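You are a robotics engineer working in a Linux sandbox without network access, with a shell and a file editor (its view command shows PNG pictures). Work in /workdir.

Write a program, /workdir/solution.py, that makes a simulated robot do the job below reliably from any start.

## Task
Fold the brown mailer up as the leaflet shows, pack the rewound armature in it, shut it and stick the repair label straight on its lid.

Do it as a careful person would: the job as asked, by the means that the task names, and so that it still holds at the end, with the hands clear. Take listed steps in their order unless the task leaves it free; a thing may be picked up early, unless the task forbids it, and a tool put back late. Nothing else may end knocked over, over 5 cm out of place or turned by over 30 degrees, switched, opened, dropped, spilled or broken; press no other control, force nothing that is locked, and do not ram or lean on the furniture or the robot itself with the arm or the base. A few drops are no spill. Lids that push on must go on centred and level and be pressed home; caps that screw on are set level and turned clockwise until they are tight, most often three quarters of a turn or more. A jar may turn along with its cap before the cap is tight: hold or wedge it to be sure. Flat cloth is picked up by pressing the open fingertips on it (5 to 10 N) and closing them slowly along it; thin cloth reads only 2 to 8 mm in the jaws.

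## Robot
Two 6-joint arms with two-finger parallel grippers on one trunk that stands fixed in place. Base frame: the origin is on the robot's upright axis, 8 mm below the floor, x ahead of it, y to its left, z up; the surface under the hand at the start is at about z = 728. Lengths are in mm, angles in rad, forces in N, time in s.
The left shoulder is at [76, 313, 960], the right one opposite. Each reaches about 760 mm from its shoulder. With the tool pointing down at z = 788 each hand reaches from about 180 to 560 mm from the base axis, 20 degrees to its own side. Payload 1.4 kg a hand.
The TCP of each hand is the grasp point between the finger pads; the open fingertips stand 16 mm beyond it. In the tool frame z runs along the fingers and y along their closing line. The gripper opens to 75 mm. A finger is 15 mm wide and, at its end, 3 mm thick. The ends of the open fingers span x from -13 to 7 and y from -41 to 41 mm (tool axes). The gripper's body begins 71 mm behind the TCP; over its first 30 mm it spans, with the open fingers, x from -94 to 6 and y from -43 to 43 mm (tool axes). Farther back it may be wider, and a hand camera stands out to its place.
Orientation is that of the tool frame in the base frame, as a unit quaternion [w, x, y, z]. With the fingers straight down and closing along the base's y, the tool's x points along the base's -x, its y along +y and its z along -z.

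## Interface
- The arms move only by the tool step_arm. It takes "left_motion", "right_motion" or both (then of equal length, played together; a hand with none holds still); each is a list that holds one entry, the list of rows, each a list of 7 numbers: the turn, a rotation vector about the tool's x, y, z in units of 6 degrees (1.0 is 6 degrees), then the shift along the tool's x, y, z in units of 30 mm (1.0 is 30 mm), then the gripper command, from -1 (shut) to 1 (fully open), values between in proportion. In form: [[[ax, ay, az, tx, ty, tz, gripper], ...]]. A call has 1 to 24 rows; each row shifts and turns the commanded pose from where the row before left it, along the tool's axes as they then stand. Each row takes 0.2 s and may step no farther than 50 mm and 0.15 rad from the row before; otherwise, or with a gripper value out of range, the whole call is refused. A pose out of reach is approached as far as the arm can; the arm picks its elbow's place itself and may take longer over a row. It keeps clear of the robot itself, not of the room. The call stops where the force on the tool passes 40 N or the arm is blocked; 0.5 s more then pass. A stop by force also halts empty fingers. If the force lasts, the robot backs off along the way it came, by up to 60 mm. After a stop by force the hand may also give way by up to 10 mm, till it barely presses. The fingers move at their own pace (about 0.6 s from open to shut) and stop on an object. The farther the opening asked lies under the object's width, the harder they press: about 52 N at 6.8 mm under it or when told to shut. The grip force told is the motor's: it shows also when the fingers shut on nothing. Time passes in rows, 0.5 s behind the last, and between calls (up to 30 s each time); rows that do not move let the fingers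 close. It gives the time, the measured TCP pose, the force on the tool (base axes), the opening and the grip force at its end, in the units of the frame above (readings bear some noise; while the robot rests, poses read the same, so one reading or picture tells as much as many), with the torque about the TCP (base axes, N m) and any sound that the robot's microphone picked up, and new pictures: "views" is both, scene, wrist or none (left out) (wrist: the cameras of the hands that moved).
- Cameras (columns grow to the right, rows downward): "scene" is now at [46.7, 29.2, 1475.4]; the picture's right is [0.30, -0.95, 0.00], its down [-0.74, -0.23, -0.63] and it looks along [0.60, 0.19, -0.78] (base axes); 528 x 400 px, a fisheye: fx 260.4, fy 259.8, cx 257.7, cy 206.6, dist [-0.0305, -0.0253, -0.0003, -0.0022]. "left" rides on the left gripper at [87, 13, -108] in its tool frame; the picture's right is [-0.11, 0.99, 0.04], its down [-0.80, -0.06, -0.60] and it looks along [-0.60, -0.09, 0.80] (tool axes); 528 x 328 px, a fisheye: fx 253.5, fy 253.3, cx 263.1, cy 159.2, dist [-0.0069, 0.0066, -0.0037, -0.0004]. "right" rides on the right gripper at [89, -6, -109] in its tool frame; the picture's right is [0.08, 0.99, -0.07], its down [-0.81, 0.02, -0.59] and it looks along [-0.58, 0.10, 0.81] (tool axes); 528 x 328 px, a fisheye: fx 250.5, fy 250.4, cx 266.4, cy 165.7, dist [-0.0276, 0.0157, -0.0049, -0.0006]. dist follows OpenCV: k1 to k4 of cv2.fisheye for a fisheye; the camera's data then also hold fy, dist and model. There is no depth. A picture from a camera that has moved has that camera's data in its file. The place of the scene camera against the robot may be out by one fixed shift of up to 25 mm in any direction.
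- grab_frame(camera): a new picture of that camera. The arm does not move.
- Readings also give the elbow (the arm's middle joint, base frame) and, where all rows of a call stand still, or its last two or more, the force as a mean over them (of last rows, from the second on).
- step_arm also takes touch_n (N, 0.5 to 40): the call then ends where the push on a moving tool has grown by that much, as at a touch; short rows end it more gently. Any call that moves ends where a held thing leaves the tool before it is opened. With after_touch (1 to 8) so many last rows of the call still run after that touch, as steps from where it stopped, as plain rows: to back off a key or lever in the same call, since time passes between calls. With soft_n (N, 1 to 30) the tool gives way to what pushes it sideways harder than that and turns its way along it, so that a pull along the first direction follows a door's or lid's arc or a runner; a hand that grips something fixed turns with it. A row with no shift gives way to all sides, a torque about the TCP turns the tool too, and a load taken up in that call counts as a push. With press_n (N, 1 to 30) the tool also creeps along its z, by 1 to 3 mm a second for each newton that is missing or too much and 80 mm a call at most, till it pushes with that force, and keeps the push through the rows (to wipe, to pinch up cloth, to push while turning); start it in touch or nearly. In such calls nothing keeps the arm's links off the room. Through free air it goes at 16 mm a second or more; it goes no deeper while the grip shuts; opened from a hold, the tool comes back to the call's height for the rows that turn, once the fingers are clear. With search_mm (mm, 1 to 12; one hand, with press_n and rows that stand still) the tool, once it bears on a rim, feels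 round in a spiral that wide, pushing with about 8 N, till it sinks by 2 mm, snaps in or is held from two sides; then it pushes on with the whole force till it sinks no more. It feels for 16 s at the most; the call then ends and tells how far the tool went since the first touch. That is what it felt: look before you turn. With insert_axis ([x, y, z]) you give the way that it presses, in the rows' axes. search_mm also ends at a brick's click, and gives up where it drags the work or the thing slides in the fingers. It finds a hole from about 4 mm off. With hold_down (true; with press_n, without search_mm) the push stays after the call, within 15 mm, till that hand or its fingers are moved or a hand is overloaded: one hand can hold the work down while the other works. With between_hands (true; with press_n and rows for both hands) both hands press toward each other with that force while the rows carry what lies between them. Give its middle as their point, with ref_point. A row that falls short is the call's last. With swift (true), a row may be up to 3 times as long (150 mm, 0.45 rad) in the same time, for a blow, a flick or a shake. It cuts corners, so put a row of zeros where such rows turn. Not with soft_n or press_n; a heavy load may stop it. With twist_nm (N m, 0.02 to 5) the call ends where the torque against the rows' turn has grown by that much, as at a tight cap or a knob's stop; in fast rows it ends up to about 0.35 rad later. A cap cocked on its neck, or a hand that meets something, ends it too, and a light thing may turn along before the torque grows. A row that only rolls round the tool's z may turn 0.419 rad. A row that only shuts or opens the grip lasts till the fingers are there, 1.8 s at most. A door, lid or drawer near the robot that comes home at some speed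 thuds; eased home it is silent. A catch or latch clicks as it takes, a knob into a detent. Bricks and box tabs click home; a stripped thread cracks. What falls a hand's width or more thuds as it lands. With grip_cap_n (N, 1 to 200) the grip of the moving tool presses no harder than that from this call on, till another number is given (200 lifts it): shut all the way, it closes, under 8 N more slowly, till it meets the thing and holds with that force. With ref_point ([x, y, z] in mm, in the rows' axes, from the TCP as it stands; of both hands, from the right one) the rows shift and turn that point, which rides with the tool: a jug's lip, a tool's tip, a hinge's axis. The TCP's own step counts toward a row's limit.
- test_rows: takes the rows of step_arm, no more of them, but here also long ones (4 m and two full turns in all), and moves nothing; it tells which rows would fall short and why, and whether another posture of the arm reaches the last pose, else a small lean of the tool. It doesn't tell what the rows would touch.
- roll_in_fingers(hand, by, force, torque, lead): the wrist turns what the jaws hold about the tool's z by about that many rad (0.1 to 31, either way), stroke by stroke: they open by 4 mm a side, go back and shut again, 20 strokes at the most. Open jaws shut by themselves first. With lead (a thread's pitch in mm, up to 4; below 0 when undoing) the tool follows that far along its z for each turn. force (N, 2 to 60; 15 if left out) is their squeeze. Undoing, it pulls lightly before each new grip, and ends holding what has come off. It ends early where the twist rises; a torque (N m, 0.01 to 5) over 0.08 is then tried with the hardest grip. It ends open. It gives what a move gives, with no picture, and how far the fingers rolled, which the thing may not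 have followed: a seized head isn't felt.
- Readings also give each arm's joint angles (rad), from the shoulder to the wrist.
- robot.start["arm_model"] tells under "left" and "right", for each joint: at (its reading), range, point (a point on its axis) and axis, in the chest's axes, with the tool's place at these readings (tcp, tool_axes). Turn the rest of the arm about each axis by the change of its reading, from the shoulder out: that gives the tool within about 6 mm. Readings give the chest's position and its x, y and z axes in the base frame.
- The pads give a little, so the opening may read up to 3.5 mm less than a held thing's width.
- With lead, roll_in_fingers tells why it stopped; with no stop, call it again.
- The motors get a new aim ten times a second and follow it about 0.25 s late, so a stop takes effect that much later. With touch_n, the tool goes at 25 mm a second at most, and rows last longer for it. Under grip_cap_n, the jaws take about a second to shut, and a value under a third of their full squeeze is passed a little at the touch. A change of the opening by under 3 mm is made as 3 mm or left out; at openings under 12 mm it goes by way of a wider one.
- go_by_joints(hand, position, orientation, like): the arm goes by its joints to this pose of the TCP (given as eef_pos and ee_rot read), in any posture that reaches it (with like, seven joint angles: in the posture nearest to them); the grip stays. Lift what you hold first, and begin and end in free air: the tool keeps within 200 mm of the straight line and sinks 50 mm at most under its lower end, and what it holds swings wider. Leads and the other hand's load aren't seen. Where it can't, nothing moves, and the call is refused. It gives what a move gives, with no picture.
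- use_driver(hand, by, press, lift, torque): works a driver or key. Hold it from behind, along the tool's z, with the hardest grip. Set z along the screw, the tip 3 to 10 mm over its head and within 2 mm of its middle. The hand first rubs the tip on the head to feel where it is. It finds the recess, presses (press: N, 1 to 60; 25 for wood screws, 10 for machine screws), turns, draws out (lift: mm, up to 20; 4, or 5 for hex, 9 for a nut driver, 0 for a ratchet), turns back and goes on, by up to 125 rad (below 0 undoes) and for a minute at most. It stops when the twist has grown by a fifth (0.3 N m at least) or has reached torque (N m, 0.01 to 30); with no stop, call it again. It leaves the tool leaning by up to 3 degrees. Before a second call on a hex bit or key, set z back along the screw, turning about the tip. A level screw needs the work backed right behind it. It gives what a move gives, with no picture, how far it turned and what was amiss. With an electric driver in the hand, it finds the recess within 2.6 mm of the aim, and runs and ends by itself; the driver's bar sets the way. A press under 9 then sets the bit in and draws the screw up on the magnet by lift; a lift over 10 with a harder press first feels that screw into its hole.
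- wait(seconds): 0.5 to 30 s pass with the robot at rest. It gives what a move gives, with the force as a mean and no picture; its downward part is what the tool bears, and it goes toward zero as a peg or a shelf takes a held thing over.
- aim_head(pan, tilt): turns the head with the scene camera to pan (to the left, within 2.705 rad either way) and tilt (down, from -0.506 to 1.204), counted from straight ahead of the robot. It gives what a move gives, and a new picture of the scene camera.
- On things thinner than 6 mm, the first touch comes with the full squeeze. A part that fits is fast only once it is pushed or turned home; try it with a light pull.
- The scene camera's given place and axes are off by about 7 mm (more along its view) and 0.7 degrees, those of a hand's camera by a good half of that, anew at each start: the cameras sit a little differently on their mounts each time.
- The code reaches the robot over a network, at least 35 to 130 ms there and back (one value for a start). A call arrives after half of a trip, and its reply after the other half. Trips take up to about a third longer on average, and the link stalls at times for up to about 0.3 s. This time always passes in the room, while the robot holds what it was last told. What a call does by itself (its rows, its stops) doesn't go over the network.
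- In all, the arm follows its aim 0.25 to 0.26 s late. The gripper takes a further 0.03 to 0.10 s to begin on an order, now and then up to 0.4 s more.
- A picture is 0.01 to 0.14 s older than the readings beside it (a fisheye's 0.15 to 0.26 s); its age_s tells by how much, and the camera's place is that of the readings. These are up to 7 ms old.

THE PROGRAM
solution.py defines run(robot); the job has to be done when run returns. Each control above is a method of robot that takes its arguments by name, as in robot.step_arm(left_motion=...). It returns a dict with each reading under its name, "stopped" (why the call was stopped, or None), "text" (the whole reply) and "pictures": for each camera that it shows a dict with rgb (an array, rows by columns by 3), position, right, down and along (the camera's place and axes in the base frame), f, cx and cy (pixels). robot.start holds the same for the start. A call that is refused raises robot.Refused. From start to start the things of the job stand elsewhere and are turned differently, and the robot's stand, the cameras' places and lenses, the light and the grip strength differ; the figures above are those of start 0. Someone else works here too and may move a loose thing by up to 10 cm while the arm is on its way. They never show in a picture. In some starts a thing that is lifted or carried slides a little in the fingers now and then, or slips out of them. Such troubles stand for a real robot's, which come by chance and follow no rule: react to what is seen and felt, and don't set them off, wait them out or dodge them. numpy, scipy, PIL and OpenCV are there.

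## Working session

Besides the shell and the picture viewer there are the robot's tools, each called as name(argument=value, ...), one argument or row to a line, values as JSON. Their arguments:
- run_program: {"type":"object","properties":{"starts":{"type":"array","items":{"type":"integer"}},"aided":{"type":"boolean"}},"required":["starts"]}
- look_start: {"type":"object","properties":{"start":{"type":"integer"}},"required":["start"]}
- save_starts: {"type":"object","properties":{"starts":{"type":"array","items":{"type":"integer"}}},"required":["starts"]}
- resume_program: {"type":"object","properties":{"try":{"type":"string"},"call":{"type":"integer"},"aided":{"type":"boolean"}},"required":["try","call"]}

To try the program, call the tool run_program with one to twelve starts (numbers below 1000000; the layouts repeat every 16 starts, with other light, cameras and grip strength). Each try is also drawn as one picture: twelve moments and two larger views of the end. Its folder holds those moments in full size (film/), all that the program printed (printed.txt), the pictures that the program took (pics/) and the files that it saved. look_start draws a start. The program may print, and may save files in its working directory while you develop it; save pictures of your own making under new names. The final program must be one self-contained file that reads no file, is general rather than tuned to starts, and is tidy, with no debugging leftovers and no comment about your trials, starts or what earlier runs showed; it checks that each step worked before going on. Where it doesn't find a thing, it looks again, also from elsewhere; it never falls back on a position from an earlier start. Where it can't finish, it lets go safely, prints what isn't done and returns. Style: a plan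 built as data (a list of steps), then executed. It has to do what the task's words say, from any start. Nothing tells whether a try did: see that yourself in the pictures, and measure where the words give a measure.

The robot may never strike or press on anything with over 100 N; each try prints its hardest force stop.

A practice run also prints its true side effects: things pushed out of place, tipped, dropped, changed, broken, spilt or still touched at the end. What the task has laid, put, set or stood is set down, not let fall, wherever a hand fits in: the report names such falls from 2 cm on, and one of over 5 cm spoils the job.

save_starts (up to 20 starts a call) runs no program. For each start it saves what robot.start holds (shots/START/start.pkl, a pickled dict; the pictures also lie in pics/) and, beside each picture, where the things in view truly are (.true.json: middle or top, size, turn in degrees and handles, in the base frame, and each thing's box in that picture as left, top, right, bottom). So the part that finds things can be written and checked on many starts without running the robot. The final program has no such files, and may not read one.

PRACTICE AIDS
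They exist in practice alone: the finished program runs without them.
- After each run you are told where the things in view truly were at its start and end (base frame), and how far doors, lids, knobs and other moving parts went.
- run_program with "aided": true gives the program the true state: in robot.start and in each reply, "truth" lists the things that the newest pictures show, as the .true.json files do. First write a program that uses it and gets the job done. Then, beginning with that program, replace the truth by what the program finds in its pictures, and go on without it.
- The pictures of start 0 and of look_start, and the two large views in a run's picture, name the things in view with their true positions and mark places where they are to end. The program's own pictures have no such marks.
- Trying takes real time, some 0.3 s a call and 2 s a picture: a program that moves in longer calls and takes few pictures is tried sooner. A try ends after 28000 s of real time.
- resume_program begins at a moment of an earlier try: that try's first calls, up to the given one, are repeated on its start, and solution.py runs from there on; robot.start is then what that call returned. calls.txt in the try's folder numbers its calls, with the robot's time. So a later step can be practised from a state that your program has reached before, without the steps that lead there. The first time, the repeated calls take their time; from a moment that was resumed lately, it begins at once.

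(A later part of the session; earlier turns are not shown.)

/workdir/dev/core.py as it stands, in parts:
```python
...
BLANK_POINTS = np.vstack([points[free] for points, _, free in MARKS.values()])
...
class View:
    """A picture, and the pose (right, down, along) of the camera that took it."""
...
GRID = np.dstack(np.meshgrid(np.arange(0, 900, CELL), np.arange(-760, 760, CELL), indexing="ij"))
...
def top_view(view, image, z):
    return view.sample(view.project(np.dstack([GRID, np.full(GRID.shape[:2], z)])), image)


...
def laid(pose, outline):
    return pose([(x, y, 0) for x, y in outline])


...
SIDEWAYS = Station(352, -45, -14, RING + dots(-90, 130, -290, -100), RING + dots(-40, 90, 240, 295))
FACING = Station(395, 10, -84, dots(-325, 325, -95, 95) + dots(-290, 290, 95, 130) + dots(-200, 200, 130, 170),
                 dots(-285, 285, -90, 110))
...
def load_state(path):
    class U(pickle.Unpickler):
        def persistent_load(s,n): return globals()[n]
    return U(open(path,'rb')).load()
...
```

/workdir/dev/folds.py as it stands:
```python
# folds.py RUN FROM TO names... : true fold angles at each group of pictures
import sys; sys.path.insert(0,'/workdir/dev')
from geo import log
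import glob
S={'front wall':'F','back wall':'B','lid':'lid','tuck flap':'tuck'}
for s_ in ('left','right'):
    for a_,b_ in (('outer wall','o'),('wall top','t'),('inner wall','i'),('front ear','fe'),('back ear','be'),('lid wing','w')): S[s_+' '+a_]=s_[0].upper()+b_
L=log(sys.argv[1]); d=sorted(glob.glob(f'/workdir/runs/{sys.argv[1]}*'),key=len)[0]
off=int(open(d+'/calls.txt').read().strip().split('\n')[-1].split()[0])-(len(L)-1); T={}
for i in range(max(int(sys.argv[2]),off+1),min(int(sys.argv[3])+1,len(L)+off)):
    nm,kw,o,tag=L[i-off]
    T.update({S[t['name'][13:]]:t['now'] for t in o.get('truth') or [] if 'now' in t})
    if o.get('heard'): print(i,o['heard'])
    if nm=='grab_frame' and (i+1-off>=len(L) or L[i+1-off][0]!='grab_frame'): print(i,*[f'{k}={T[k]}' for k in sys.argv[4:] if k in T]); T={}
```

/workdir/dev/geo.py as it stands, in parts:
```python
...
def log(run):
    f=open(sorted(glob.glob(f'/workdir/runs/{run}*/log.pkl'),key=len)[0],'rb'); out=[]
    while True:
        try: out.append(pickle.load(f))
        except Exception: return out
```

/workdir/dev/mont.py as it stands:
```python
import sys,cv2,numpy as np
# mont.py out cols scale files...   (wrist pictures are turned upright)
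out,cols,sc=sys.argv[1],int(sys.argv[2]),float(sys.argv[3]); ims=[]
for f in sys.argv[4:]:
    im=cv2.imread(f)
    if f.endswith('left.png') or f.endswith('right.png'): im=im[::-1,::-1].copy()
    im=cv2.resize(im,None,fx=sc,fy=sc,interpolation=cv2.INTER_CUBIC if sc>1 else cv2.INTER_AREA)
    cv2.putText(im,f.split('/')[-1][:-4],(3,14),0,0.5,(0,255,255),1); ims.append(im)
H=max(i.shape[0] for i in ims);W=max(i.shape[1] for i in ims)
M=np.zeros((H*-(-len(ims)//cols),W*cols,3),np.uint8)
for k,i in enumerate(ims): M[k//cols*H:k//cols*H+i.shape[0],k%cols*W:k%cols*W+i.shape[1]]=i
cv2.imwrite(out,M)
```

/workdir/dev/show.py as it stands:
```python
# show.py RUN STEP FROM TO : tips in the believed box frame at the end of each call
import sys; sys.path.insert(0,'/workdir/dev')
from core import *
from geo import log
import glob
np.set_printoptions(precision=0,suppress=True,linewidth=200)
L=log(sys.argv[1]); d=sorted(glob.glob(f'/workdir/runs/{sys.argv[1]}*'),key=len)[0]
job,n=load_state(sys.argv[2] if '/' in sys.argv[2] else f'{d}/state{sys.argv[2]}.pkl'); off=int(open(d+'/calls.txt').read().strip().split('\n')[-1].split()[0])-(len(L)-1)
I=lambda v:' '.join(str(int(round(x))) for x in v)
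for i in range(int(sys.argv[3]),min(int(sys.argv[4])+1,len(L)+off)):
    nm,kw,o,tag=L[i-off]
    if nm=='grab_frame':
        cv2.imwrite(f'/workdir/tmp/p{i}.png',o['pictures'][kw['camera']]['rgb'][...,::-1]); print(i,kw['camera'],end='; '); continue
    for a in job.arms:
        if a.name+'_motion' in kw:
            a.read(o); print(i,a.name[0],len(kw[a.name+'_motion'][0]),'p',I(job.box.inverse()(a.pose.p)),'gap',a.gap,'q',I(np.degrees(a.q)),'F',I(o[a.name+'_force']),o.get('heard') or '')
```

run_program(
  starts=[2,15,3,10,6,8],
  aided=true,
)

```text
start 2: the program ran to its end; ended at 291 s after 165 calls; force stops 0; side effects: post box hangs over the edge; picture: runs/105_start2/film.png
truly, at the start (base frame, mm): brown mailer middle [406.0, 101.0, 727.0], turned -117.0 degrees; rewound armature middle [595.0, 276.0, 743.0], turned 64.0 degrees; brown mailer inside top [410.0, 99.0, 728.0], turned -117.0 degrees; repair label middle [546.0, -177.0, 801.0], turned -86.0 degrees; brown mailer left front ear middle [392.0, 237.0, 727.0], turned to -0.0 degrees (shut 90.0, open 0.0); brown mailer left inner wall middle [494.0, 272.0, 727.0], turned to -0.0 degrees (shut 90.0, open 0.0); brown mailer left wall top middle [480.0, 244.0, 727.0], turned to -0.0 degrees (shut 90.0, open 0.0); brown mailer right inner wall middle [318.0, -71.0, 727.0], turned to -0.0 degrees (shut 90.0, open 0.0); brown mailer left outer wall middle [465.0, 215.0, 727.0], turned to -0.0 degrees (shut 90.0, open 0.0)
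truly, at the end (base frame, mm): brown mailer middle [278.0, 45.0, 727.0], turned -66.0 degrees; rewound armature middle [513.0, 501.0, 743.0], turned 90.0 degrees; brown mailer inside top [282.0, 47.0, 728.0], turned -66.0 degrees; repair label middle [546.0, -177.0, 801.0], turned -86.0 degrees; brown mailer left lid wing middle [372.0, 205.0, 727.0], turned to 0.1 degrees (shut 90.0, open 0.0); brown mailer left back ear middle [300.0, 180.0, 727.0], turned to 0.1 degrees (shut 90.0, open 0.0); brown mailer left inner wall middle [200.0, 221.0, 727.0], turned to 0.0 degrees (shut 90.0, open 0.0); brown mailer left wall top middle [213.0, 192.0, 727.0], turned to 0.3 degrees (shut 90.0, open 0.0); brown mailer left outer wall middle [226.0, 162.0, 727.0], turned to -0.1 degrees (shut 90.0, open 0.0); brown mailer right inner wall middle [357.0, -131.0, 727.0], turned to 0.0 degrees (shut 90.0, open 0.0); brown mailer right wall top middle [344.0, -102.0, 727.0], turned to 0.1 degrees (shut 90.0, open 0.0); brown mailer lid middle [416.0, 106.0, 727.0], turned to 0.0 degrees (shut 90.0, open 0.0); brown mailer right front ear middle [257.0, -90.0, 727.0], turned to 0.0 degrees (shut 90.0, open 0.0); brown mailer tuck flap middle [481.0, 135.0, 727.0], turned to 0.0 degrees (shut 90.0, open 0.0); brown mailer back wall middle [348.0, 76.0, 727.0], turned to -0.0 degrees (shut 90.0, open 0.0); brown mailer right outer wall middle [330.0, -72.0, 727.0], turned to 0.0 degrees (shut 90.0, open 0.0)
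truly, parts that move: brown mailer left front ear turns from 90 (shut) to 0 (open) degrees: -0 at the start, -0 to 0.2 on the way, 0 at the end; brown mailer left inner wall turns from 90 (shut) to 0 (open) degrees: -0 at the start, -0 to -0 on the way, 0 at the end; brown mailer left wall top turns from 90 (shut) to 0 (open) degrees: -0 at the start, -0 to 0.3 on the way, 0.3 at the end; brown mailer right inner wall turns from 90 (shut) to 0 (open) degrees: -0 at the start, -0 to -0 on the way, 0 at the end; brown mailer left outer wall turns from 90 (shut) to 0 (open) degrees: -0 at the start, -0.2 to -0 on the way, -0.1 at the end; brown mailer front wall turns from 90 (shut) to 0 (open) degrees: 0 at the start, 0 to 0 on the way, -0 at the end; brown mailer back wall turns from 90 (shut) to 0 (open) degrees: -0 at the start, -0.1 to -0 on the way, -0 at the end; brown mailer left back ear turns from 90 (shut) to 0 (open) degrees: 0 at the start, 0 to 0.1 on the way, 0.1 at the end

start 15: the program ran to its end; ended at 630 s after 400 calls; force stops 0; side effects: none; picture: runs/105_start15/film.png
truly, at the start (base frame, mm): brown mailer middle [441.0, 135.0, 712.0], turned -78.0 degrees; rewound armature middle [536.0, 441.0, 728.0], turned 164.0 degrees; brown mailer inside top [445.0, 136.0, 713.0], turned -78.0 degrees; repair label middle [502.0, -206.0, 786.0], turned -64.0 degrees; brown mailer right front ear middle [392.0, 7.0, 712.0], turned to -0.0 degrees (shut 90.0, open 0.0); brown mailer front wall middle [367.0, 119.0, 712.0], turned to 0.0 degrees (shut 90.0, open 0.0); brown mailer right wall top middle [474.0, -23.0, 712.0], turned to -0.0 degrees (shut 90.0, open 0.0); brown mailer right outer wall middle [467.0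, 9.0, 712.0], turned to -0.0 degrees (shut 90.0, open 0.0); brown mailer right inner wall middle [481.0, -54.0, 712.0], turned to -0.0 degrees (shut 90.0, open 0.0); brown mailer left inner wall middle [402.0, 323.0, 712.0], turned to -0.0 degrees (shut 90.0, open 0.0); label feeder middle [547.0, -184.0, 748.0], turned -64.0 degrees; brown mailer right back ear middle [538.0, 37.0, 712.0], turned to 0.0 degrees (shut 90.0, open 0.0); brown mailer left wall top middle [408.0, 292.0, 712.0], turned to -0.0 degrees (shut 90.0, open 0.0); brown mailer left front ear middle [345.0, 232.0, 712.0], turned to -0.0 degrees (shut 90.0, open 0.0); brown mailer left outer wall middle [415.0, 260.0, 712.0], turned to -0.0 degrees (shut 90.0, open 0.0); brown mailer back wall middle [516.0, 150.0, 712.0], turned to -0.0 degrees (shut 90.0, open 0.0)
truly, at the end (base frame, mm): brown mailer middle [406.0, -17.0, 712.0], turned -66.0 degrees; rewound armature middle [425.0, -21.0, 731.0], turned 111.0 degrees; brown mailer inside top [410.0, -15.0, 713.0], turned -66.0 degrees; repair label middle [502.0, -206.0, 786.0], turned -64.0 degrees; brown mailer left lid wing middle [402.0, 100.0, 815.0], turned to -0.2 degrees (shut 90.0, open 0.0); label feeder middle [547.0, -184.0, 748.0], turned -64.0 degrees; brown mailer right lid wing middle [489.0, -99.0, 815.0], turned to -0.5 degrees (shut 90.0, open 0.0); brown mailer right wall top middle [444.0, -104.0, 771.0], turned to 90.7 degrees (shut 90.0, open 0.0); brown mailer right outer wall middle [446.0, -107.0, 742.0], turned to 89.5 degrees (shut 90.0, open 0.0); brown mailer right inner wall middle [443.0, -101.0, 742.0], turned to 88.6 degrees (shut 90.0, open 0.0); brown mailer left wall top middle [368.0, 70.0, 771.0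], turned to 94.3 degrees (shut 90.0, open 0.0); brown mailer left outer wall middle [366.0, 73.0, 742.0], turned to 89.6 degrees (shut 90.0, open 0.0); brown mailer left inner wall middle [369.0, 67.0, 742.0], turned to 85.0 degrees (shut 90.0, open 0.0); brown mailer tuck flap middle [443.0, -1.0, 886.0], turned to -0.2 degrees (shut 90.0, open 0.0)
truly, parts that move: brown mailer right front ear turns from 90 (shut) to 0 (open) degrees: -0 at the start, -16.3 to 165.6 on the way, 89.8 at the end; brown mailer front wall turns from 90 (shut) to 0 (open) degrees: 0 at the start, 0 to 143.9 on the way, 89.5 at the end; brown mailer right wall top turns from 90 (shut) to 0 (open) degrees: -0 at the start, -0 to 97.1 on the way, 90.7 at the end; brown mailer right outer wall turns from 90 (shut) to 0 (open) degrees: -0 at the start, -0 to 90.4 on the way, 89.5 at the end; brown mailer right inner wall turns from 90 (shut) to 0 (open) degrees: -0 at the start, -0 to 111 on the way, 88.6 at the end; brown mailer left inner wall turns from 90 (shut) to 0 (open) degrees: -0 at the start, -0 to 111 on the way, 85 at the end; brown mailer right back ear turns from 90 (shut) to 0 (open) degrees: 0 at the start, -19.7 to 155.7 on the way, 89.4 at the end; brown mailer left wall top turns from 90 (shut) to 0 (open) degrees: -0 at the start, -0 to 98 on the way, 94.3 at the end

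start 3: the program ran to its end; ended at 643 s after 396 calls; force stops 0; side effects: none; picture: runs/105_start3/film.png
truly, at the start (base frame, mm): brown mailer middle [380.0, 21.0, 729.0], turned 110.0 degrees; rewound armature middle [446.0, 264.0, 746.0], turned 77.0 degrees; brown mailer inside top [377.0, 19.0, 731.0], turned 110.0 degrees; repair label middle [336.0, -315.0, 803.0], turned -94.0 degrees; brown mailer left back ear middle [351.0, -113.0, 729.0], turned to 0.0 degrees (shut 90.0, open 0.0); brown mailer left lid wing middle [277.0, -133.0, 729.0], turned to 0.0 degrees (shut 90.0, open 0.0); brown mailer back wall middle [309.0, -6.0, 729.0], turned to -0.0 degrees (shut 90.0, open 0.0); brown mailer lid middle [239.0, -31.0, 729.0], turned to -0.0 degrees (shut 90.0, open 0.0); brown mailer left outer wall middle [425.0, -99.0, 729.0], turned to -0.0 degrees (shut 90.0, open 0.0); brown mailer left wall top middle [436.0, -130.0, 729.0], turned to -0.0 degrees (shut 90.0, open 0.0); brown mailer left inner wall middle [447.0, -160.0, 729.0], turned to -0.0 degrees (shut 90.0, open 0.0); brown mailer tuck flap middle [173.0, -56.0, 729.0], turned to -0.0 degrees (shut 90.0, open 0.0); brown mailer left front ear middle [490.0, -61.0, 729.0], turned to -0.0 degrees (shut 90.0, open 0.0); brown mailer right outer wall middle [336.0, 141.0, 729.0], turned to -0.0 degrees (shut 90.0, open 0.0); brown mailer right wall top middle [325.0, 172.0, 729.0], turned to -0.0 degrees (shut 90.0, open 0.0); label feeder middle [386.0, -318.0, 765.0], turned -94.0 degrees
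truly, at the end (base frame, mm): brown mailer middle [420.0, -144.0, 730.0], turned -101.0 degrees; rewound armature middle [435.0, -159.0, 749.0], turned 80.0 degrees; brown mailer inside top [424.0, -144.0, 731.0], turned -101.0 degrees; repair label middle [336.0, -315.0, 803.0], turned -94.0 degrees; label feeder middle [386.0, -318.0, 765.0], turned -94.0 degrees; brown mailer right lid wing middle [444.0, -258.0, 834.0], turned to -0.9 degrees (shut 90.0, open 0.0); brown mailer right wall top middle [402.0, -237.0, 789.0], turned to 92.9 degrees (shut 90.0, open 0.0); brown mailer right outer wall middle [401.0, -240.0, 760.0], turned to 89.6 degrees (shut 90.0, open 0.0); brown mailer right inner wall middle [402.0, -233.0, 760.0], turned to 87.1 degrees (shut 90.0, open 0.0); brown mailer tuck flap middle [462.0, -151.0, 904.0], turned to 0.4 degrees (shut 90.0, open 0.0); brown mailer lid middle [464.0, -152.0, 834.0], turned to 1.7 degrees (shut 90.0, open 0.0); brown mailer left lid wing middle [485.0, -45.0, 832.0], turned to 0.1 degrees (shut 90.0, open 0.0); brown mailer left wall top middle [438.0, -50.0, 788.0], turned to 93.9 degrees (shut 90.0, open 0.0); brown mailer front wall middle [374.0, -134.0, 759.0], turned to 89.4 degrees (shut 90.0, open 0.0); leaflet middle [693.0, 132.0, 860.0], turned -77.0 degrees; brown mailer back wall middle [466.0, -152.0, 759.0], turned to 90.0 degrees (shut 90.0, open 0.0)
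truly, parts that move: brown mailer left back ear turns from 90 (shut) to 0 (open) degrees: 0 at the start, -20 to 154.8 on the way, 92 at the end; brown mailer left lid wing turns from 90 (shut) to 0 (open) degrees: 0 at the start, 0 to 0.9 on the way, 0.1 at the end; brown mailer back wall turns from 90 (shut) to 0 (open) degrees: -0 at the start, -0 to 145 on the way, 90 at the end; brown mailer lid turns from 90 (shut) to 0 (open) degrees: -0 at the start, -1.3 to 2.3 on the way, 1.7 at the end; brown mailer left outer wall turns from 90 (shut) to 0 (open) degrees: -0 at the start, -0 to 90.5 on the way, 89.5 at the end; brown mailer left wall top turns from 90 (shut) to 0 (open) degrees: -0 at the start, -1.4 to 98.6 on the way, 93.9 at the end; brown mailer left inner wall turns from 90 (shut) to 0 (open) degrees: -0 at the start, -0.6 to 111.2 on the way, 85.4 at the end; brown mailer tuck flap turns from 90 (shut) to 0 (open) degrees: -0 at the start, -1.5 to 1.2 on the way, 0.4 at the end

start 10: the program ran to its end; ended at 337 s after 212 calls; force stops 8, the hardest at 48 N; side effects: none; picture: runs/105_start10/film.png
truly, at the start (base frame, mm): brown mailer middle [393.0, 54.0, 731.0], turned 175.0 degrees; rewound armature middle [394.0, 345.0, 748.0], turned 145.0 degrees; brown mailer inside top [393.0, 50.0, 733.0], turned 175.0 degrees; repair label middle [414.0, -255.0, 805.0], turned -122.0 degrees; brown mailer lid middle [380.0, -96.0, 731.0], turned to -0.0 degrees (shut 90.0, open 0.0); brown mailer right lid wing middle [272.0, -85.0, 731.0], turned to 0.0 degrees (shut 90.0, open 0.0); brown mailer tuck flap middle [373.0, -166.0, 731.0], turned to -0.0 degrees (shut 90.0, open 0.0); brown mailer back wall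 middle [386.0, -22.0, 731.0], turned to -0.0 degrees (shut 90.0, open 0.0); brown mailer right back ear middle [272.0, -9.0, 731.0], turned to 0.0 degrees (shut 90.0, open 0.0); brown mailer left lid wing middle [487.0, -105.0, 731.0], turned to 0.0 degrees (shut 90.0, open 0.0); brown mailer right outer wall middle [266.0, 66.0, 731.0], turned to -0.0 degrees (shut 90.0, open 0.0); brown mailer right front ear middle [286.0, 139.0, 731.0], turned to -0.0 degrees (shut 90.0, open 0.0); brown mailer left back ear middle [501.0, -31.0, 731.0], turned to 0.0 degrees (shut 90.0, open 0.0); label feeder middle [457.0, -281.0, 767.0], turned -122.0 degrees; brown mailer right wall top middle [233.0, 69.0, 731.0], turned to -0.0 degrees (shut 90.0, open 0.0); brown mailer front wall middle [400.0, 129.0, 731.0], turned to 0.0 degrees (shut 90.0, open 0.0)
truly, at the end (base frame, mm): brown mailer middle [353.0, -40.0, 737.0], turned -13.0 degrees; rewound armature middle [371.0, 480.0, 748.0], turned -179.0 degrees; brown mailer inside top [354.0, -36.0, 738.0], turned -13.0 degrees; repair label middle [417.0, -255.0, 805.0], turned -123.0 degrees; label feeder middle [459.0, -282.0, 767.0], turned -123.0 degrees; brown mailer tuck flap middle [404.0, 174.0, 731.0], turned to 0.2 degrees (shut 90.0, open 0.0); brown mailer front wall middle [336.0, -114.0, 747.0], turned to 0.5 degrees (shut 90.0, open 0.0); brown mailer right front ear middle [448.0, -139.0, 747.0], turned to 0.0 degrees (shut 90.0, open 0.0); brown mailer left lid wing middle [282.0, 130.0, 731.0], turned to 0.0 degrees (shut 90.0, open 0.0); brown mailer lid middle [388.0, 106.0, 731.0], turned to 0.2 degrees (shut 90.0, open 0.0); brown mailer left front ear middle [224.0, -86.0, 747.0], turned to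 0.1 degrees (shut 90.0, open 0.0); brown mailer left back ear middle [258.0, 58.0, 731.0], turned to 0.4 degrees (shut 90.0, open 0.0); brown mailer right outer wall middle [478.0, -70.0, 738.0], turned to 1.2 degrees (shut 90.0, open 0.0); brown mailer back wall middle [371.0, 33.0, 731.0], turned to 7.2 degrees (shut 90.0, open 0.0); brown mailer right lid wing middle [493.0, 80.0, 731.0], turned to 0.1 degrees (shut 90.0, open 0.0); brown mailer right inner wall middle [541.0, -85.0, 739.0], turned to 0.1 degrees (shut 90.0, open 0.0)
truly, parts that move: brown mailer lid turns from 90 (shut) to 0 (open) degrees: -0 at the start, -0 to 0.5 on the way, 0.2 at the end; brown mailer right lid wing turns from 90 (shut) to 0 (open) degrees: 0 at the start, 0 to 0.2 on the way, 0.1 at the end; brown mailer tuck flap turns from 90 (shut) to 0 (open) degrees: -0 at the start, -0 to 0.3 on the way, 0.2 at the end; brown mailer back wall turns from 90 (shut) to 0 (open) degrees: -0 at the start, -0 to 31.7 on the way, 7.2 at the end; brown mailer right back ear turns from 90 (shut) to 0 (open) degrees: 0 at the start, 0 to 0.4 on the way, 0.4 at the end; brown mailer left lid wing turns from 90 (shut) to 0 (open) degrees: 0 at the start, 0 to 0.5 on the way, 0 at the end; brown mailer right outer wall turns from 90 (shut) to 0 (open) degrees: -0 at the start, -0 to 3.5 on the way, 1.2 at the end; brown mailer right front ear turns from 90 (shut) to 0 (open) degrees: -0 at the start, -0 to 0.4 on the way, 0 at the end

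start 6: the program ran to its end; ended at 605 s after 391 calls; force stops 0; side effects: none; picture: runs/105_start6/film.png
truly, at the start (base frame, mm): brown mailer middle [466.0, 95.0, 713.0], turned 26.0 degrees; rewound armature middle [578.0, 438.0, 730.0], turned -109.0 degrees; brown mailer inside top [464.0, 99.0, 715.0], turned 26.0 degrees; repair label middle [635.0, -89.0, 787.0], turned -108.0 degrees; brown mailer tuck flap middle [368.0, 294.0, 713.0], turned to -0.0 degrees (shut 90.0, open 0.0); brown mailer lid middle [399.0, 230.0, 713.0], turned to -0.0 degrees (shut 90.0, open 0.0); brown mailer right lid wing middle [496.0, 278.0, 713.0], turned to 0.0 degrees (shut 90.0, open 0.0)
truly, at the end (base frame, mm): brown mailer middle [387.0, -126.0, 713.0], turned -84.0 degrees; rewound armature middle [394.0, -129.0, 733.0], turned 95.0 degrees; brown mailer inside top [391.0, -126.0, 715.0], turned -84.0 degrees; repair label middle [635.0, -89.0, 787.0], turned -108.0 degrees; brown mailer right lid wing middle [442.0, -229.0, 817.0], turned to -0.2 degrees (shut 90.0, open 0.0); brown mailer right wall top middle [397.0, -221.0, 773.0], turned to 83.0 degrees (shut 90.0, open 0.0); brown mailer right outer wall middle [397.0, -224.0, 743.0], turned to 89.6 degrees (shut 90.0, open 0.0); brown mailer right inner wall middle [396.0, -217.0, 744.0], turned to 96.3 degrees (shut 90.0, open 0.0); brown mailer tuck flap middle [429.0, -122.0, 888.0], turned to -1.2 degrees (shut 90.0, open 0.0); brown mailer lid middle [431.0, -122.0, 817.0], turned to 1.4 degrees (shut 90.0, open 0.0); brown mailer front wall middle [340.0, -131.0, 742.0], turned to 89.4 degrees (shut 90.0, open 0.0); brown mailer back wall middle [433.0, -121.0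, 743.0], turned to 90.5 degrees (shut 90.0, open 0.0)
truly, parts that move: brown mailer tuck flap turns from 90 (shut) to 0 (open) degrees: -0 at the start, -1.5 to 1.1 on the way, -1.2 at the end; brown mailer lid turns from 90 (shut) to 0 (open) degrees: -0 at the start, -1 to 3.1 on the way, 1.4 at the end; brown mailer right lid wing turns from 90 (shut) to 0 (open) degrees: 0 at the start, -0.7 to 0.3 on the way, -0.2 at the end; brown mailer left lid wing turns from 90 (shut) to 0 (open) degrees: 0 at the start, -0.2 to 0.5 on the way, 0.4 at the end; brown mailer back wall turns from 90 (shut) to 0 (open) degrees: -0 at the start, -0 to 143.2 on the way, 90.5 at the end; brown mailer left back ear turns from 90 (shut) to 0 (open) degrees: 0 at the start, -14.7 to 156 on the way, 89.4 at the end; brown mailer left outer wall turns from 90 (shut) to 0 (open) degrees: -0 at the start, -1.9 to 90.5 on the way, 89.5 at the end; brown mailer front wall turns from 90 (shut) to 0 (open) degrees: 0 at the start, 0 to 146.8 on the way, 89.4 at the end

start 8: the program ran to its end; ended at 675 s after 477 calls; force stops 0; side effects: none; picture: runs/105_start8/film.png
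truly, at the start (base frame, mm): brown mailer middle [323.0, -43.0, 728.0], turned -96.0 degrees; rewound armature middle [318.0, 256.0, 745.0], turned -40.0 degrees; brown mailer inside top [327.0, -43.0, 730.0], turned -96.0 degrees; repair label middle [262.0, -366.0, 802.0], turned -106.0 degrees; brown mailer left outer wall middle [336.0, 85.0, 728.0], turned to -0.0 degrees (shut 90.0, open 0.0); brown mailer left wall top middle [339.0, 117.0, 728.0], turned to -0.0 degrees (shut 90.0, open 0.0); label feeder middle [310.0, -379.0, 764.0], turned -106.0 degrees; brown mailer left front ear middle [260.0, 79.0, 728.0], turned to -0.0 degrees (shut 90.0, open 0.0); brown mailer right inner wall middle [304.0, -235.0, 728.0], turned to -0.0 degrees (shut 90.0, open 0.0); brown mailer left inner wall middle [342.0, 149.0, 728.0], turned to -0.0 degrees (shut 90.0, open 0.0); brown mailer right wall top middle [307.0, -203.0, 728.0], turned to -0.0 degrees (shut 90.0, open 0.0); brown mailer left back ear middle [408.0, 64.0, 728.0], turned to 0.0 degrees (shut 90.0, open 0.0); brown mailer right back ear middle [386.0, -165.0, 728.0], turned to 0.0 degrees (shut 90.0, open 0.0); brown mailer right outer wall middle [310.0, -170.0, 728.0], turned to -0.0 degrees (shut 90.0, open 0.0); brown mailer front wall middle [248.0, -35.0, 728.0], turned to 0.0 degrees (shut 90.0, open 0.0); brown mailer right lid wing middle [462.0, -165.0, 728.0], turned to 0.0 degrees (shut 90.0, open 0.0)
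truly, at the end (base frame, mm): brown mailer middle [440.0, 83.0, 728.0], turned -104.0 degrees; rewound armature middle [338.0, 377.0, 745.0], turned 0.0 degrees; brown mailer inside top [443.0, 82.0, 730.0], turned -104.0 degrees; repair label middle [262.0, -366.0, 802.0], turned -106.0 degrees; label feeder middle [310.0, -379.0, 764.0], turned -106.0 degrees; brown mailer left front ear middle [436.0, 182.0, 757.0], turned to 88.1 degrees (shut 90.0, open 0.0); brown mailer left inner wall middle [471.0, 210.0, 754.0], turned to 55.2 degrees (shut 90.0, open 0.0); brown mailer left lid wing middle [510.0, 176.0, 832.0], turned to -1.1 degrees (shut 90.0, open 0.0); brown mailer left wall top middle [478.0, 235.0, 737.0], turned to 91.9 degrees (shut 90.0, open 0.0); brown mailer left outer wall middle [471.0, 207.0, 731.0], turned to 4.8 degrees (shut 90.0, open 0.0); brown mailer left back ear middle [516.0, 182.0, 756.0], turned to -11.5 degrees (shut 90.0, open 0.0); brown mailer front wall middle [394.0, 94.0, 758.0], turned to 88.4 degrees (shut 90.0, open 0.0); brown mailer tuck flap middle [484.0, 72.0, 903.0], turned to -1.3 degrees (shut 90.0, open 0.0); brown mailer lid middle [483.0, 72.0, 832.0], turned to -0.4 degrees (shut 90.0, open 0.0); brown mailer right lid wing middle [458.0, -34.0, 832.0], turned to -1.3 degrees (shut 90.0, open 0.0); brown mailer back wall middle [484.0, 71.0, 758.0], turned to 90.8 degrees (shut 90.0, open 0.0)
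truly, parts that move: brown mailer left outer wall turns from 90 (shut) to 0 (open) degrees: -0 at the start, -1.1 to 12.2 on the way, 4.8 at the end; brown mailer left wall top turns from 90 (shut) to 0 (open) degrees: -0 at the start, -1.4 to 157.4 on the way, 91.9 at the end; brown mailer left front ear turns from 90 (shut) to 0 (open) degrees: -0 at the start, -19.3 to 142.1 on the way, 88.1 at the end; brown mailer right inner wall turns from 90 (shut) to 0 (open) degrees: -0 at the start, -0 to 109.3 on the way, 85.4 at the end; brown mailer left inner wall turns from 90 (shut) to 0 (open) degrees: -0 at the start, -0.4 to 97 on the way, 55.2 at the end; brown mailer right wall top turns from 90 (shut) to 0 (open) degrees: -0 at the start, -0 to 98.1 on the way, 93.8 at the end; brown mailer left back ear turns from 90 (shut) to 0 (open) degrees: 0 at the start, -25.2 to 1.3 on the way, -11.5 at the end; brown mailer right back ear turns from 90 (shut) to 0 (open) degrees: 0 at the start, -25.2 to 149.7 on the way, 89.4 at the end
```

```bash
cd /workdir && ./sum.sh 105; grep -o "places[^|]*|[^|]*" runs/105_start*/out.txt
```

```text
== 105_start2 last 165:3 slides 0 FB - - ears - draws 0 - wings - lid -  STOP (right hand): the arm was blocked 28, 'slide_blank')] 
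    405 103 -117 | 323 89 -118 | 319 70 -98 | STOPPED row 1 (right hand): the arm was blocked (hand on something outside); the c [(1140, 'turn_sideways'), (1128, 'slide_blank')] | lay the blank sideways: an arm was stopped on its way
    312 75 -83 | 268 54 -63 | 275 52 -65 | 277 52 -66 | 278 52 -67 | 265 51 -62 | 268 52 -64 | 274 51 -65 | 278 48 -65 | 279 48 -66 | 280 46 -66 | lay the blank sideways: the blank could not be slid into place
== 105_start3 last 396:12 slides 4 FB 86/86 86/72 ears 102/92/100/93 draws 2 94/94 wings - lid - {'salvaged wire skein': (393, 23)} NEAR pack:l0 NEAR pick_armature:l0 NEAR grip:l0 NEAR let_go:l0 STOP (left hand): the held thing left t467, 'latch_side')]  STOP left w 16 (row 16: the arm would m'), (1628, 'pack')] 
     look | armature [376. 460. 724.8] -180.0 0.87 | nudged [414.5 -95.9 177.7] | STOPPED left w 16 (row 16: the arm would meet the other arm; short by 6.0 mm and 0.017 rad) [(2063, 'perform'), (1628, 'pack')] | pack the armature: an arm was stopped on its way
     look err -6,2,1 Ri=87 Rw=-5(0) | armature [484. 372. 724.8] -5.0 0.29 | search [0.57] | armature [664. 568. 724.8] 30.0 0.63 | pack the armature: the armature was missed
== 105_start6 last 391:12 slides 3 FB 87/84 87/65 ears 98/92/99/95 draws 2 92/83 wings - lid -  STOP (left hand): the held thing left t467, 'latch_side')]  STOP left w 11 (row 11: the arm would m'), (1628, 'pack')] 
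     look | armature [600. 452. 714.4] -110.0 0.85 | nudged [325.8 -96.8 171.4] | STOPPED left w 11 (row 11: the arm would meet the other arm; short by 6.0 mm and 0.0 rad) [(2063, 'perform'), (1628, 'pack')] | pack the armature: an arm was stopped on its way
     look | armature [528. 564. 714.4] 110.0 0.28 | search [0.42] | search [0.43] | search [0.45] | pack the armature: a thing was not found on the bench
== 105_start8 last 477:11 slides 3 FB 86/87 85/77 ears 88/-11/90/88 draws 9 92/94 wings - lid - 
     .tilt err -4,1,-0 tilt 6 |  .scooped err -3,1,-0 Li=15 Lo=12 Lt=28 |  .rolled err -3,1,-0 Lfe=113 Li=24 Lo=2 Lt=154 |  .open err -3,1,-0 Lfe=95 Li=51 Lt=130 |  .drawn err -3,1,-0 |  .open err -4,3,-0 F=91 Li=56 Lt=125 |  .drawn err -4,3,-0 |  .open err -5,4,-1 Li=66 Lo=-0 Lt=116 |  .drawn err -5,4,-1 |  .open err -5,4,-1 Lfe=92 Li=72 Lt=110 |  .drawn err -5,4,-1 |  .top92 err -5,4,-1 Lfe=88 Li=41 Lo=6 Lt=92 | False |  look err 4,-1,-0 Lbe=-12(90) Li=41(90) | roll the left side wall over its ears: the side wall did not lock
     .tilt err -5,1,-0 tilt 7 |  .scooped err -6,1,-0 |  .rolled err -7,1,-0 Lfe=98 Li=55 Lt=128 |  .open err -7,3,-1 Lfe=92 Li=73 Lo=-0 Lt=105 |  .drawn err -7,3,-1 F=87 Lt=109 |  .open err -7,5,-1 Li=80 Lt=101 |  .drawn err -7,5,-1 |  .open err -7,5,-2 Lfe=89 Li=88 Lt=92 |  .drawn err -7,5,-1 Li=92 |  .open err -7,5,-1 Lt=87 |  .drawn err -7,5,-1 Li=97 |  .top92 err -7,3,-1 Li=55 Lo=5 Lt=92 | False |  look err 4,1,-0 Lbe=-12(90) Li=55(90) | roll the left side wall over its ears: the side wall did not lock
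== 105_start10 last 212:5 slides 7 FB - - ears - draws 0 - wings - lid - {'repair label': (200, 3)} NEAR slide_blank:r0 NEAR lift_front_edge:r0 NEAR raise_front:r0 STOP (right hand): the force on the too42, 'raise_front')]  STOP (right hand): the force on the too42, 'raise_front')]  STOP (right hand): the force on the too903, 'touch_down')]  STOP (right hand): the force on the too903, 'touch_down')]  STOP (right hand): the force on the too903, 'touch_down')]  STOP (right hand): the force on the too42, 'raise_front')]  STOP (right hand): the force on the too42, 'raise_front')]  STOP (right hand): the force on the too42, 'raise_front')] 
     | STOPPED row 9 (right hand): the force on the tool passed its limit at 48 N (the re [(2063, 'perform'), (1242, 'raise_front')] | STOPPED row 6 (right hand): the force on the tool passed its limit at 40 N (the re [(2063, 'perform'), (1242, 'raise_front')] | STOPPED row 2 (right hand): the force on the tool passed its limit at 45 N (the re [(1243, 'raise_front'), (903, 'touch_down')] | STOPPED row 16 (right hand): the force on the tool passed its limit at 42 N (the r [(1243, 'raise_front'), (903, 'touch_down')] | STOPPED row 17 (right hand): the force on the tool passed its limit at 40 N (the r [(1243, 'raise_front'), (903, 'touch_down')] | raise the front wall: an arm was stopped on its way
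     look err -5,-3,-1 tilt 5 |  .free err -5,-2,-1 tilt 7 Lo=3 | STOPPED row 7 (right hand): the force on the tool passed its limit at 40 N (the re [(2063, 'perform'), (1242, 'raise_front')] | STOPPED row 2 (right hand): the force on the tool passed its limit at 40 N (the re [(2063, 'perform'), (1242, 'raise_front')] | STOPPED row 7 (right hand): the force on the tool passed its limit at 40 N (the re [(2063, 'perform'), (1242, 'raise_front')] | raise the front wall: an arm was stopped on its way
== 105_start15 last 400:12 slides 3 FB 85/86 86/66 ears 101/82/98/92 draws 2 94/94 wings - lid -  NEAR roll_side:r9 NEAR pack:l0 STOP (right hand): the held thing left 467, 'latch_side')]  STOP left w 2 (row 2: the arm would mee'), (1628, 'pack')] 
     look err 1,2,0 | armature [376. 564. 713.7] -180.0 0.86 | nudged [535.5 -107. 172.1] | STOPPED left w 2 (row 2: the arm would meet the other arm; short by 3.0 mm and 0.017 rad) [(2063, 'perform'), (1628, 'pack')] | pack the armature: an arm was stopped on its way
     look err -65,-27,52 lid=4(14) Rbe=89 | armature [492. 472. 713.7] -5.0 0.28 | search [0.33] | search [0.33] | search [0.34] | pack the armature: a thing was not found on the bench
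runs/105_start10/out.txt:places [352. -45. 722.6] [375. 130. 722.6] | aside [370. 480. 722.6] 0.0 56.0 
runs/105_start15/out.txt:places [352. 75. 715.2] [395. 220. 715.2] | aside [370. 560. 715.2] 0.0 45.2 
runs/105_start2/out.txt:places [342. 55. 724.3] [375. 190. 724.3] | aside [510. 500. 724.3] 90.0 46.0 
runs/105_start3/out.txt:places [332. 65. 721.7] [375. 100. 721.7] | aside [370. 460. 721.7] 0.0 64.0 
runs/105_start6/out.txt:places [352. -35. 717.8] [395. 10. 717.8] | #28 2:clear_way (466, 95, 25) 
runs/105_start8/out.txt:places [352. 5. 721.5] [395. 40. 721.5] | aside [350. 380. 721.5] 0.0 48.0 
```

```bash
cd /workdir && sed -n '1467p;1128p' runs/105_start2/solution.py; cat > tmp/a.py <<'E'
import sys,re,glob,collections; sys.path.insert(0,'dev')
from core import *
from geo import log
def draw(job,view,name,ways=()):
    im=top_view(view,view.smooth,job.level).astype(np.uint8).copy()
    im[job.bench.clearance<=0]=im[job.bench.clearance<=0]//2+(120,0,0); im[job.bench.support<=0]//=3
    im=cv2.resize(im,None,fx=2,fy=2)
    px=lambda P:np.int32((np.asarray(P)[:,:2]-GRID[0,0])[:,::-1]/2)
    for P,c in ((job.sideways(BLANK_POINTS),(0,255,255)),(job.box(BLANK_POINTS),(255,255,0)),(laid(job.facing,FACING.room),(0,0,255)),(laid(job.sideways,SIDEWAYS.room),(0,255,0))):
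        for p in px(P): cv2.circle(im,tuple(map(int,p)),1,c,-1)
    cv2.imwrite(name,im[::-1,::-1,::-1])
for r in ('105_start2','105_start10'):
    L=log(r); job,n=load_state(f'runs/{r}/state3.pkl')
    i=[i for i in range(n) if L[i][0]=='grab_frame' and L[i][1]['camera']=='scene'][-1]
    view=View(L[i][2]['pictures']['scene']); view.pose=job.head*view.told; draw(job,view,f'tmp/{r}.png')
    print(*[(t['name'],t['centre'],t['size'],t['yaw']) for t in L[i][2]['truth'] if not t['name'].startswith(('brown','re'))])
E
python3 tmp/a.py; python3 dev/mont.py tmp/m.png 2 1 tmp/105_start2.png tmp/105_start10.png
```

```text
        job.move({arm: arm.aim._replace(force=arm.aim.force + lag / max(5, norm(lag) / 2.5))
        job.move({arm: around(93, 19, 22, -2 * Z)}, 100)

('label feeder', [457.0, -281.0, 767.0], [120.0, 118.0, 75.0], -122.0)
```

View /workdir/tmp/m.png

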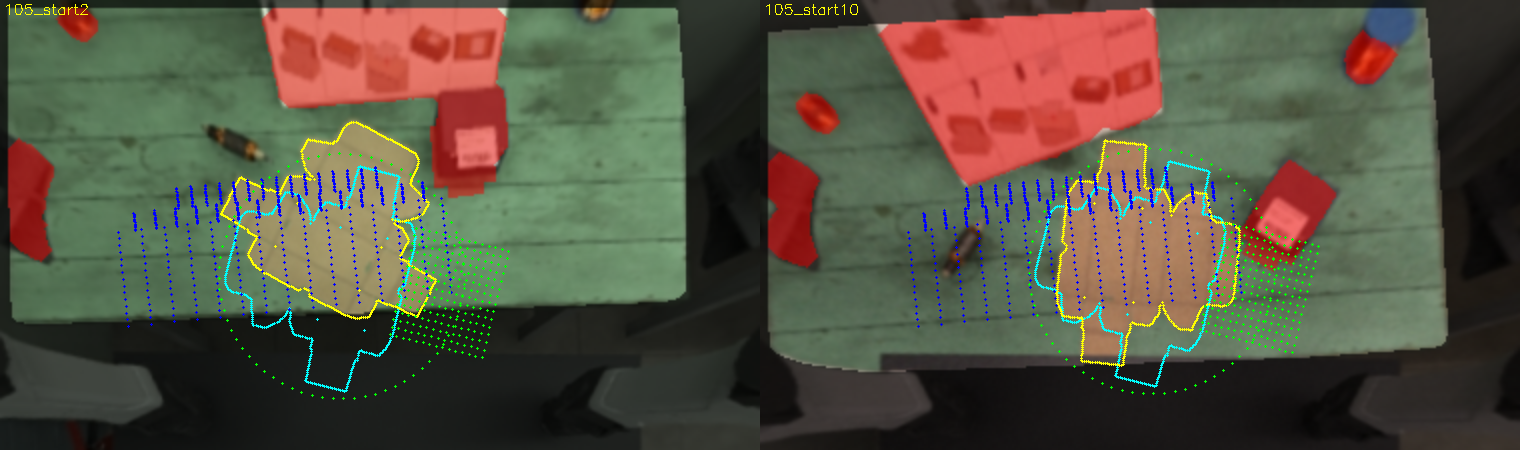

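```bash
cd /workdir && grep -E "7:turn|8:fold" runs/105_start8/out.txt; N=$(grep -oE "#[0-9]+ 7:" runs/105_start8/out.txt | tr -dc '0-9 ' | cut -d' ' -f1); python3 dev/show.py 105_start8 9 $((N+5)) $((N+26)); python3 dev/folds.py 105_start8 $N $((N+36)) F B Lfe Lbe; grep -h "left the tool\|held thing" runs/105_start{3,6,15}/out.txt | cut -c1-400
```

```text
#184 7:turn_to_face (393, 31, -84) err 10,1,0 B=82 | 
 look err -3,-1,-0 Rbe=-11(0) |  .ear err 0,4,1 F=72 Lfe=87 |  .ear err -33,37,-21 F=61 Lfe=142 Rfe=-4 |  look F=72 Lfe=88(59) Rbe=-12(0) | UNR push_ear:1385l(14, 0, 'plate') UNR push_ear:1386l(12, 0, 'plate') #213 8:fold_ears (426, 65, -104) | 
189 r 4 p 144 0 102 gap 0.0 q 26 23 115 24 61 -66 F -2 -2 1 
190 r 6 p 58 -18 21 gap 0.0 q 37 42 107 7 65 -55 F 0 -1 2 
191 r 9 p 58 -17 12 gap 0.0 q 37 43 107 6 66 -55 F -2 -3 24 
192 l 19 p -58 -151 14 gap 0.0 q 1 36 144 -13 47 22 F -2 0 1 
193 l 16 p -33 -79 13 gap 0.0 q 11 39 141 -34 54 35 F -3 21 13 
195 right; 196 left; 197 scene; 198 l 10 p -98 -90 75 gap 0.0 q -3 24 137 -2 47 14 F 3 -10 -18 
199 l 6 p -110 -14 12 gap 0.0 q -1 46 125 -23 49 26 F -7 2 7 
200 l 16 p -41 2 29 gap 0.0 q 12 43 135 -48 62 40 F -4 3 6 
202 right; 203 left; 204 scene; 205 l 10 p -103 -89 90 gap 0.0 q -4 18 148 -21 49 24 F 2 -2 -3 
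206 l 19 p 9 -114 32 gap 0.0 q 42 28 162 -58 82 -53 F -2 1 3 
207 l 10 p -2 -69 49 gap 0.0 q 24 26 128 3 55 -55 F -5 1 0 
208 l 11 p -143 -83 152 gap 75.0 q 2 14 113 49 55 -84 F -7 -1 -1 
209 r 17 p 221 57 151 gap 0.0 q 11 30 90 61 56 -83 F -4 0 0 
210 l 2 p -143 -83 151 gap 75.0 q 2 14 113 49 55 -84 F -2 -1 0 
210 r 2 p 220 57 151 gap 75.0 q 11 30 90 61 56 -84 F -2 1 0 
188 F=84.5 B=81.9 Lfe=-6.8 Lbe=-11.1
197 F=72.4 B=81.7 Lfe=87.2 Lbe=-11.1
204 F=60.7 B=83.6 Lfe=142.1 Lbe=-11.1
213 F=71.6 B=83.5 Lfe=88.2 Lbe=-11.1
217 Lfe=88.2 Lbe=-11.1
 .tilt tilt 7 |  .scooped err 1,2,-1 Li=9 Lo=28 Lt=10 |  .rolled Lfe=94 Li=60 Lo=90 Lt=99 | STOPPED row 2 (left hand): the held thing left the tool; the commanded pose is now [(1506, 'roll_side'), (1467, 'latch_side')] |  .open err 2,3,-1 Lfe=89 Li=109 Lt=71 |  .drawn err 2,3,-1 Li=100 Lt=80 |  .top92 err 1,3,-1 Li=85 Lt=95 | True |  look | #352 11:roll_side (389, 96, -84) | 
 .tilt err -2,1,0 tilt 6 |  .scooped err 2,2,0 Li=8 Lo=29 Lt=9 |  .rolled err 2,2,0 Lfe=94 Li=59 Lo=90 Lt=99 | STOPPED row 2 (left hand): the held thing left the tool; the commanded pose is now [(1506, 'roll_side'), (1467, 'latch_side')] |  .open err 1,2,-1 B=90 Lbe=89 Lfe=89 Li=108 Lt=72 |  .drawn err 1,2,-1 Li=99 Lt=82 |  .top97 err 1,2,-1 |  .top90 err 0,3,-1 Li=87 Lt=92 | True |  look | #352 1
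 .tilt tilt 4 B=82 Lo=3 |  .scooped err -4,2,-0 B=91 Ri=8 Ro=29 Rt=9 |  .rolled err -2,5,2 Rfe=93 Ri=57 Ro=90 Rt=97 | STOPPED row 2 (right hand): the held thing left the tool; the commanded pose is no [(1506, 'roll_side'), (1467, 'latch_side')] |  .open err -2,3,-0 Rfe=89 Ri=108 Rt=72 |  .drawn err -2,3,-0 Ri=99 Rt=82 |  .top95 err -2,4,1 F=88 Ri=86 Rt=93 |  .top92 err -2,4,1 | True |  look | UNR 
```

```bash
cd /workdir && python3 dev/show.py 105_start8 8 191 200; echo; N=$(grep -oE "#[0-9]+ 7:" runs/105_start6/out.txt | tr -dc '0-9 ' | cut -d' ' -f1); python3 dev/mont.py tmp/m.png 3 1 tmp/p195.png tmp/p196.png tmp/p197.png;  python3 dev/show.py 105_start6 9 $((N+7)) $((N+16))
```

```text
191 r 9 p 28 2 12 gap 0.0 q 37 43 107 6 66 -55 F -2 -3 24 
192 l 19 p -128 -82 14 gap 0.0 q 1 36 144 -13 47 22 F -2 0 1 
193 l 16 p -80 -24 13 gap 0.0 q 11 39 141 -34 54 35 F -3 21 13 
195 right; 196 left; 197 scene; 198 l 10 p -144 -11 75 gap 0.0 q -3 24 137 -2 47 14 F 3 -10 -18 
199 l 6 p -128 64 12 gap 0.0 q -1 46 125 -23 49 26 F -7 2 7 
200 l 16 p -59 55 29 gap 0.0 q 12 43 135 -48 62 40 F -4 3 6 

178 r 9 p 20 -4 0 gap 0.0 q 36 43 113 3 65 -55 F -1 -1 17 
179 l 18 p -142 -84 13 gap 0.0 q 5 39 140 -4 47 26 F -1 1 3 
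180 l 16 p -71 -38 13 gap 0.0 q 18 42 142 -39 54 40 F 3 2 1 
182 right; 183 left; 184 scene; 185 l 10 p -160 -15 89 gap 0.0 q -1 21 141 -4 46 20 F 0 -1 -4 
186 l 6 p -144 81 13 gap 0.0 q 2 46 127 -30 51 30 F -1 2 2 
187 l 16 p -70 36 21 gap 0.0 q 16 45 137 -49 62 43 F 1 2 2 
```

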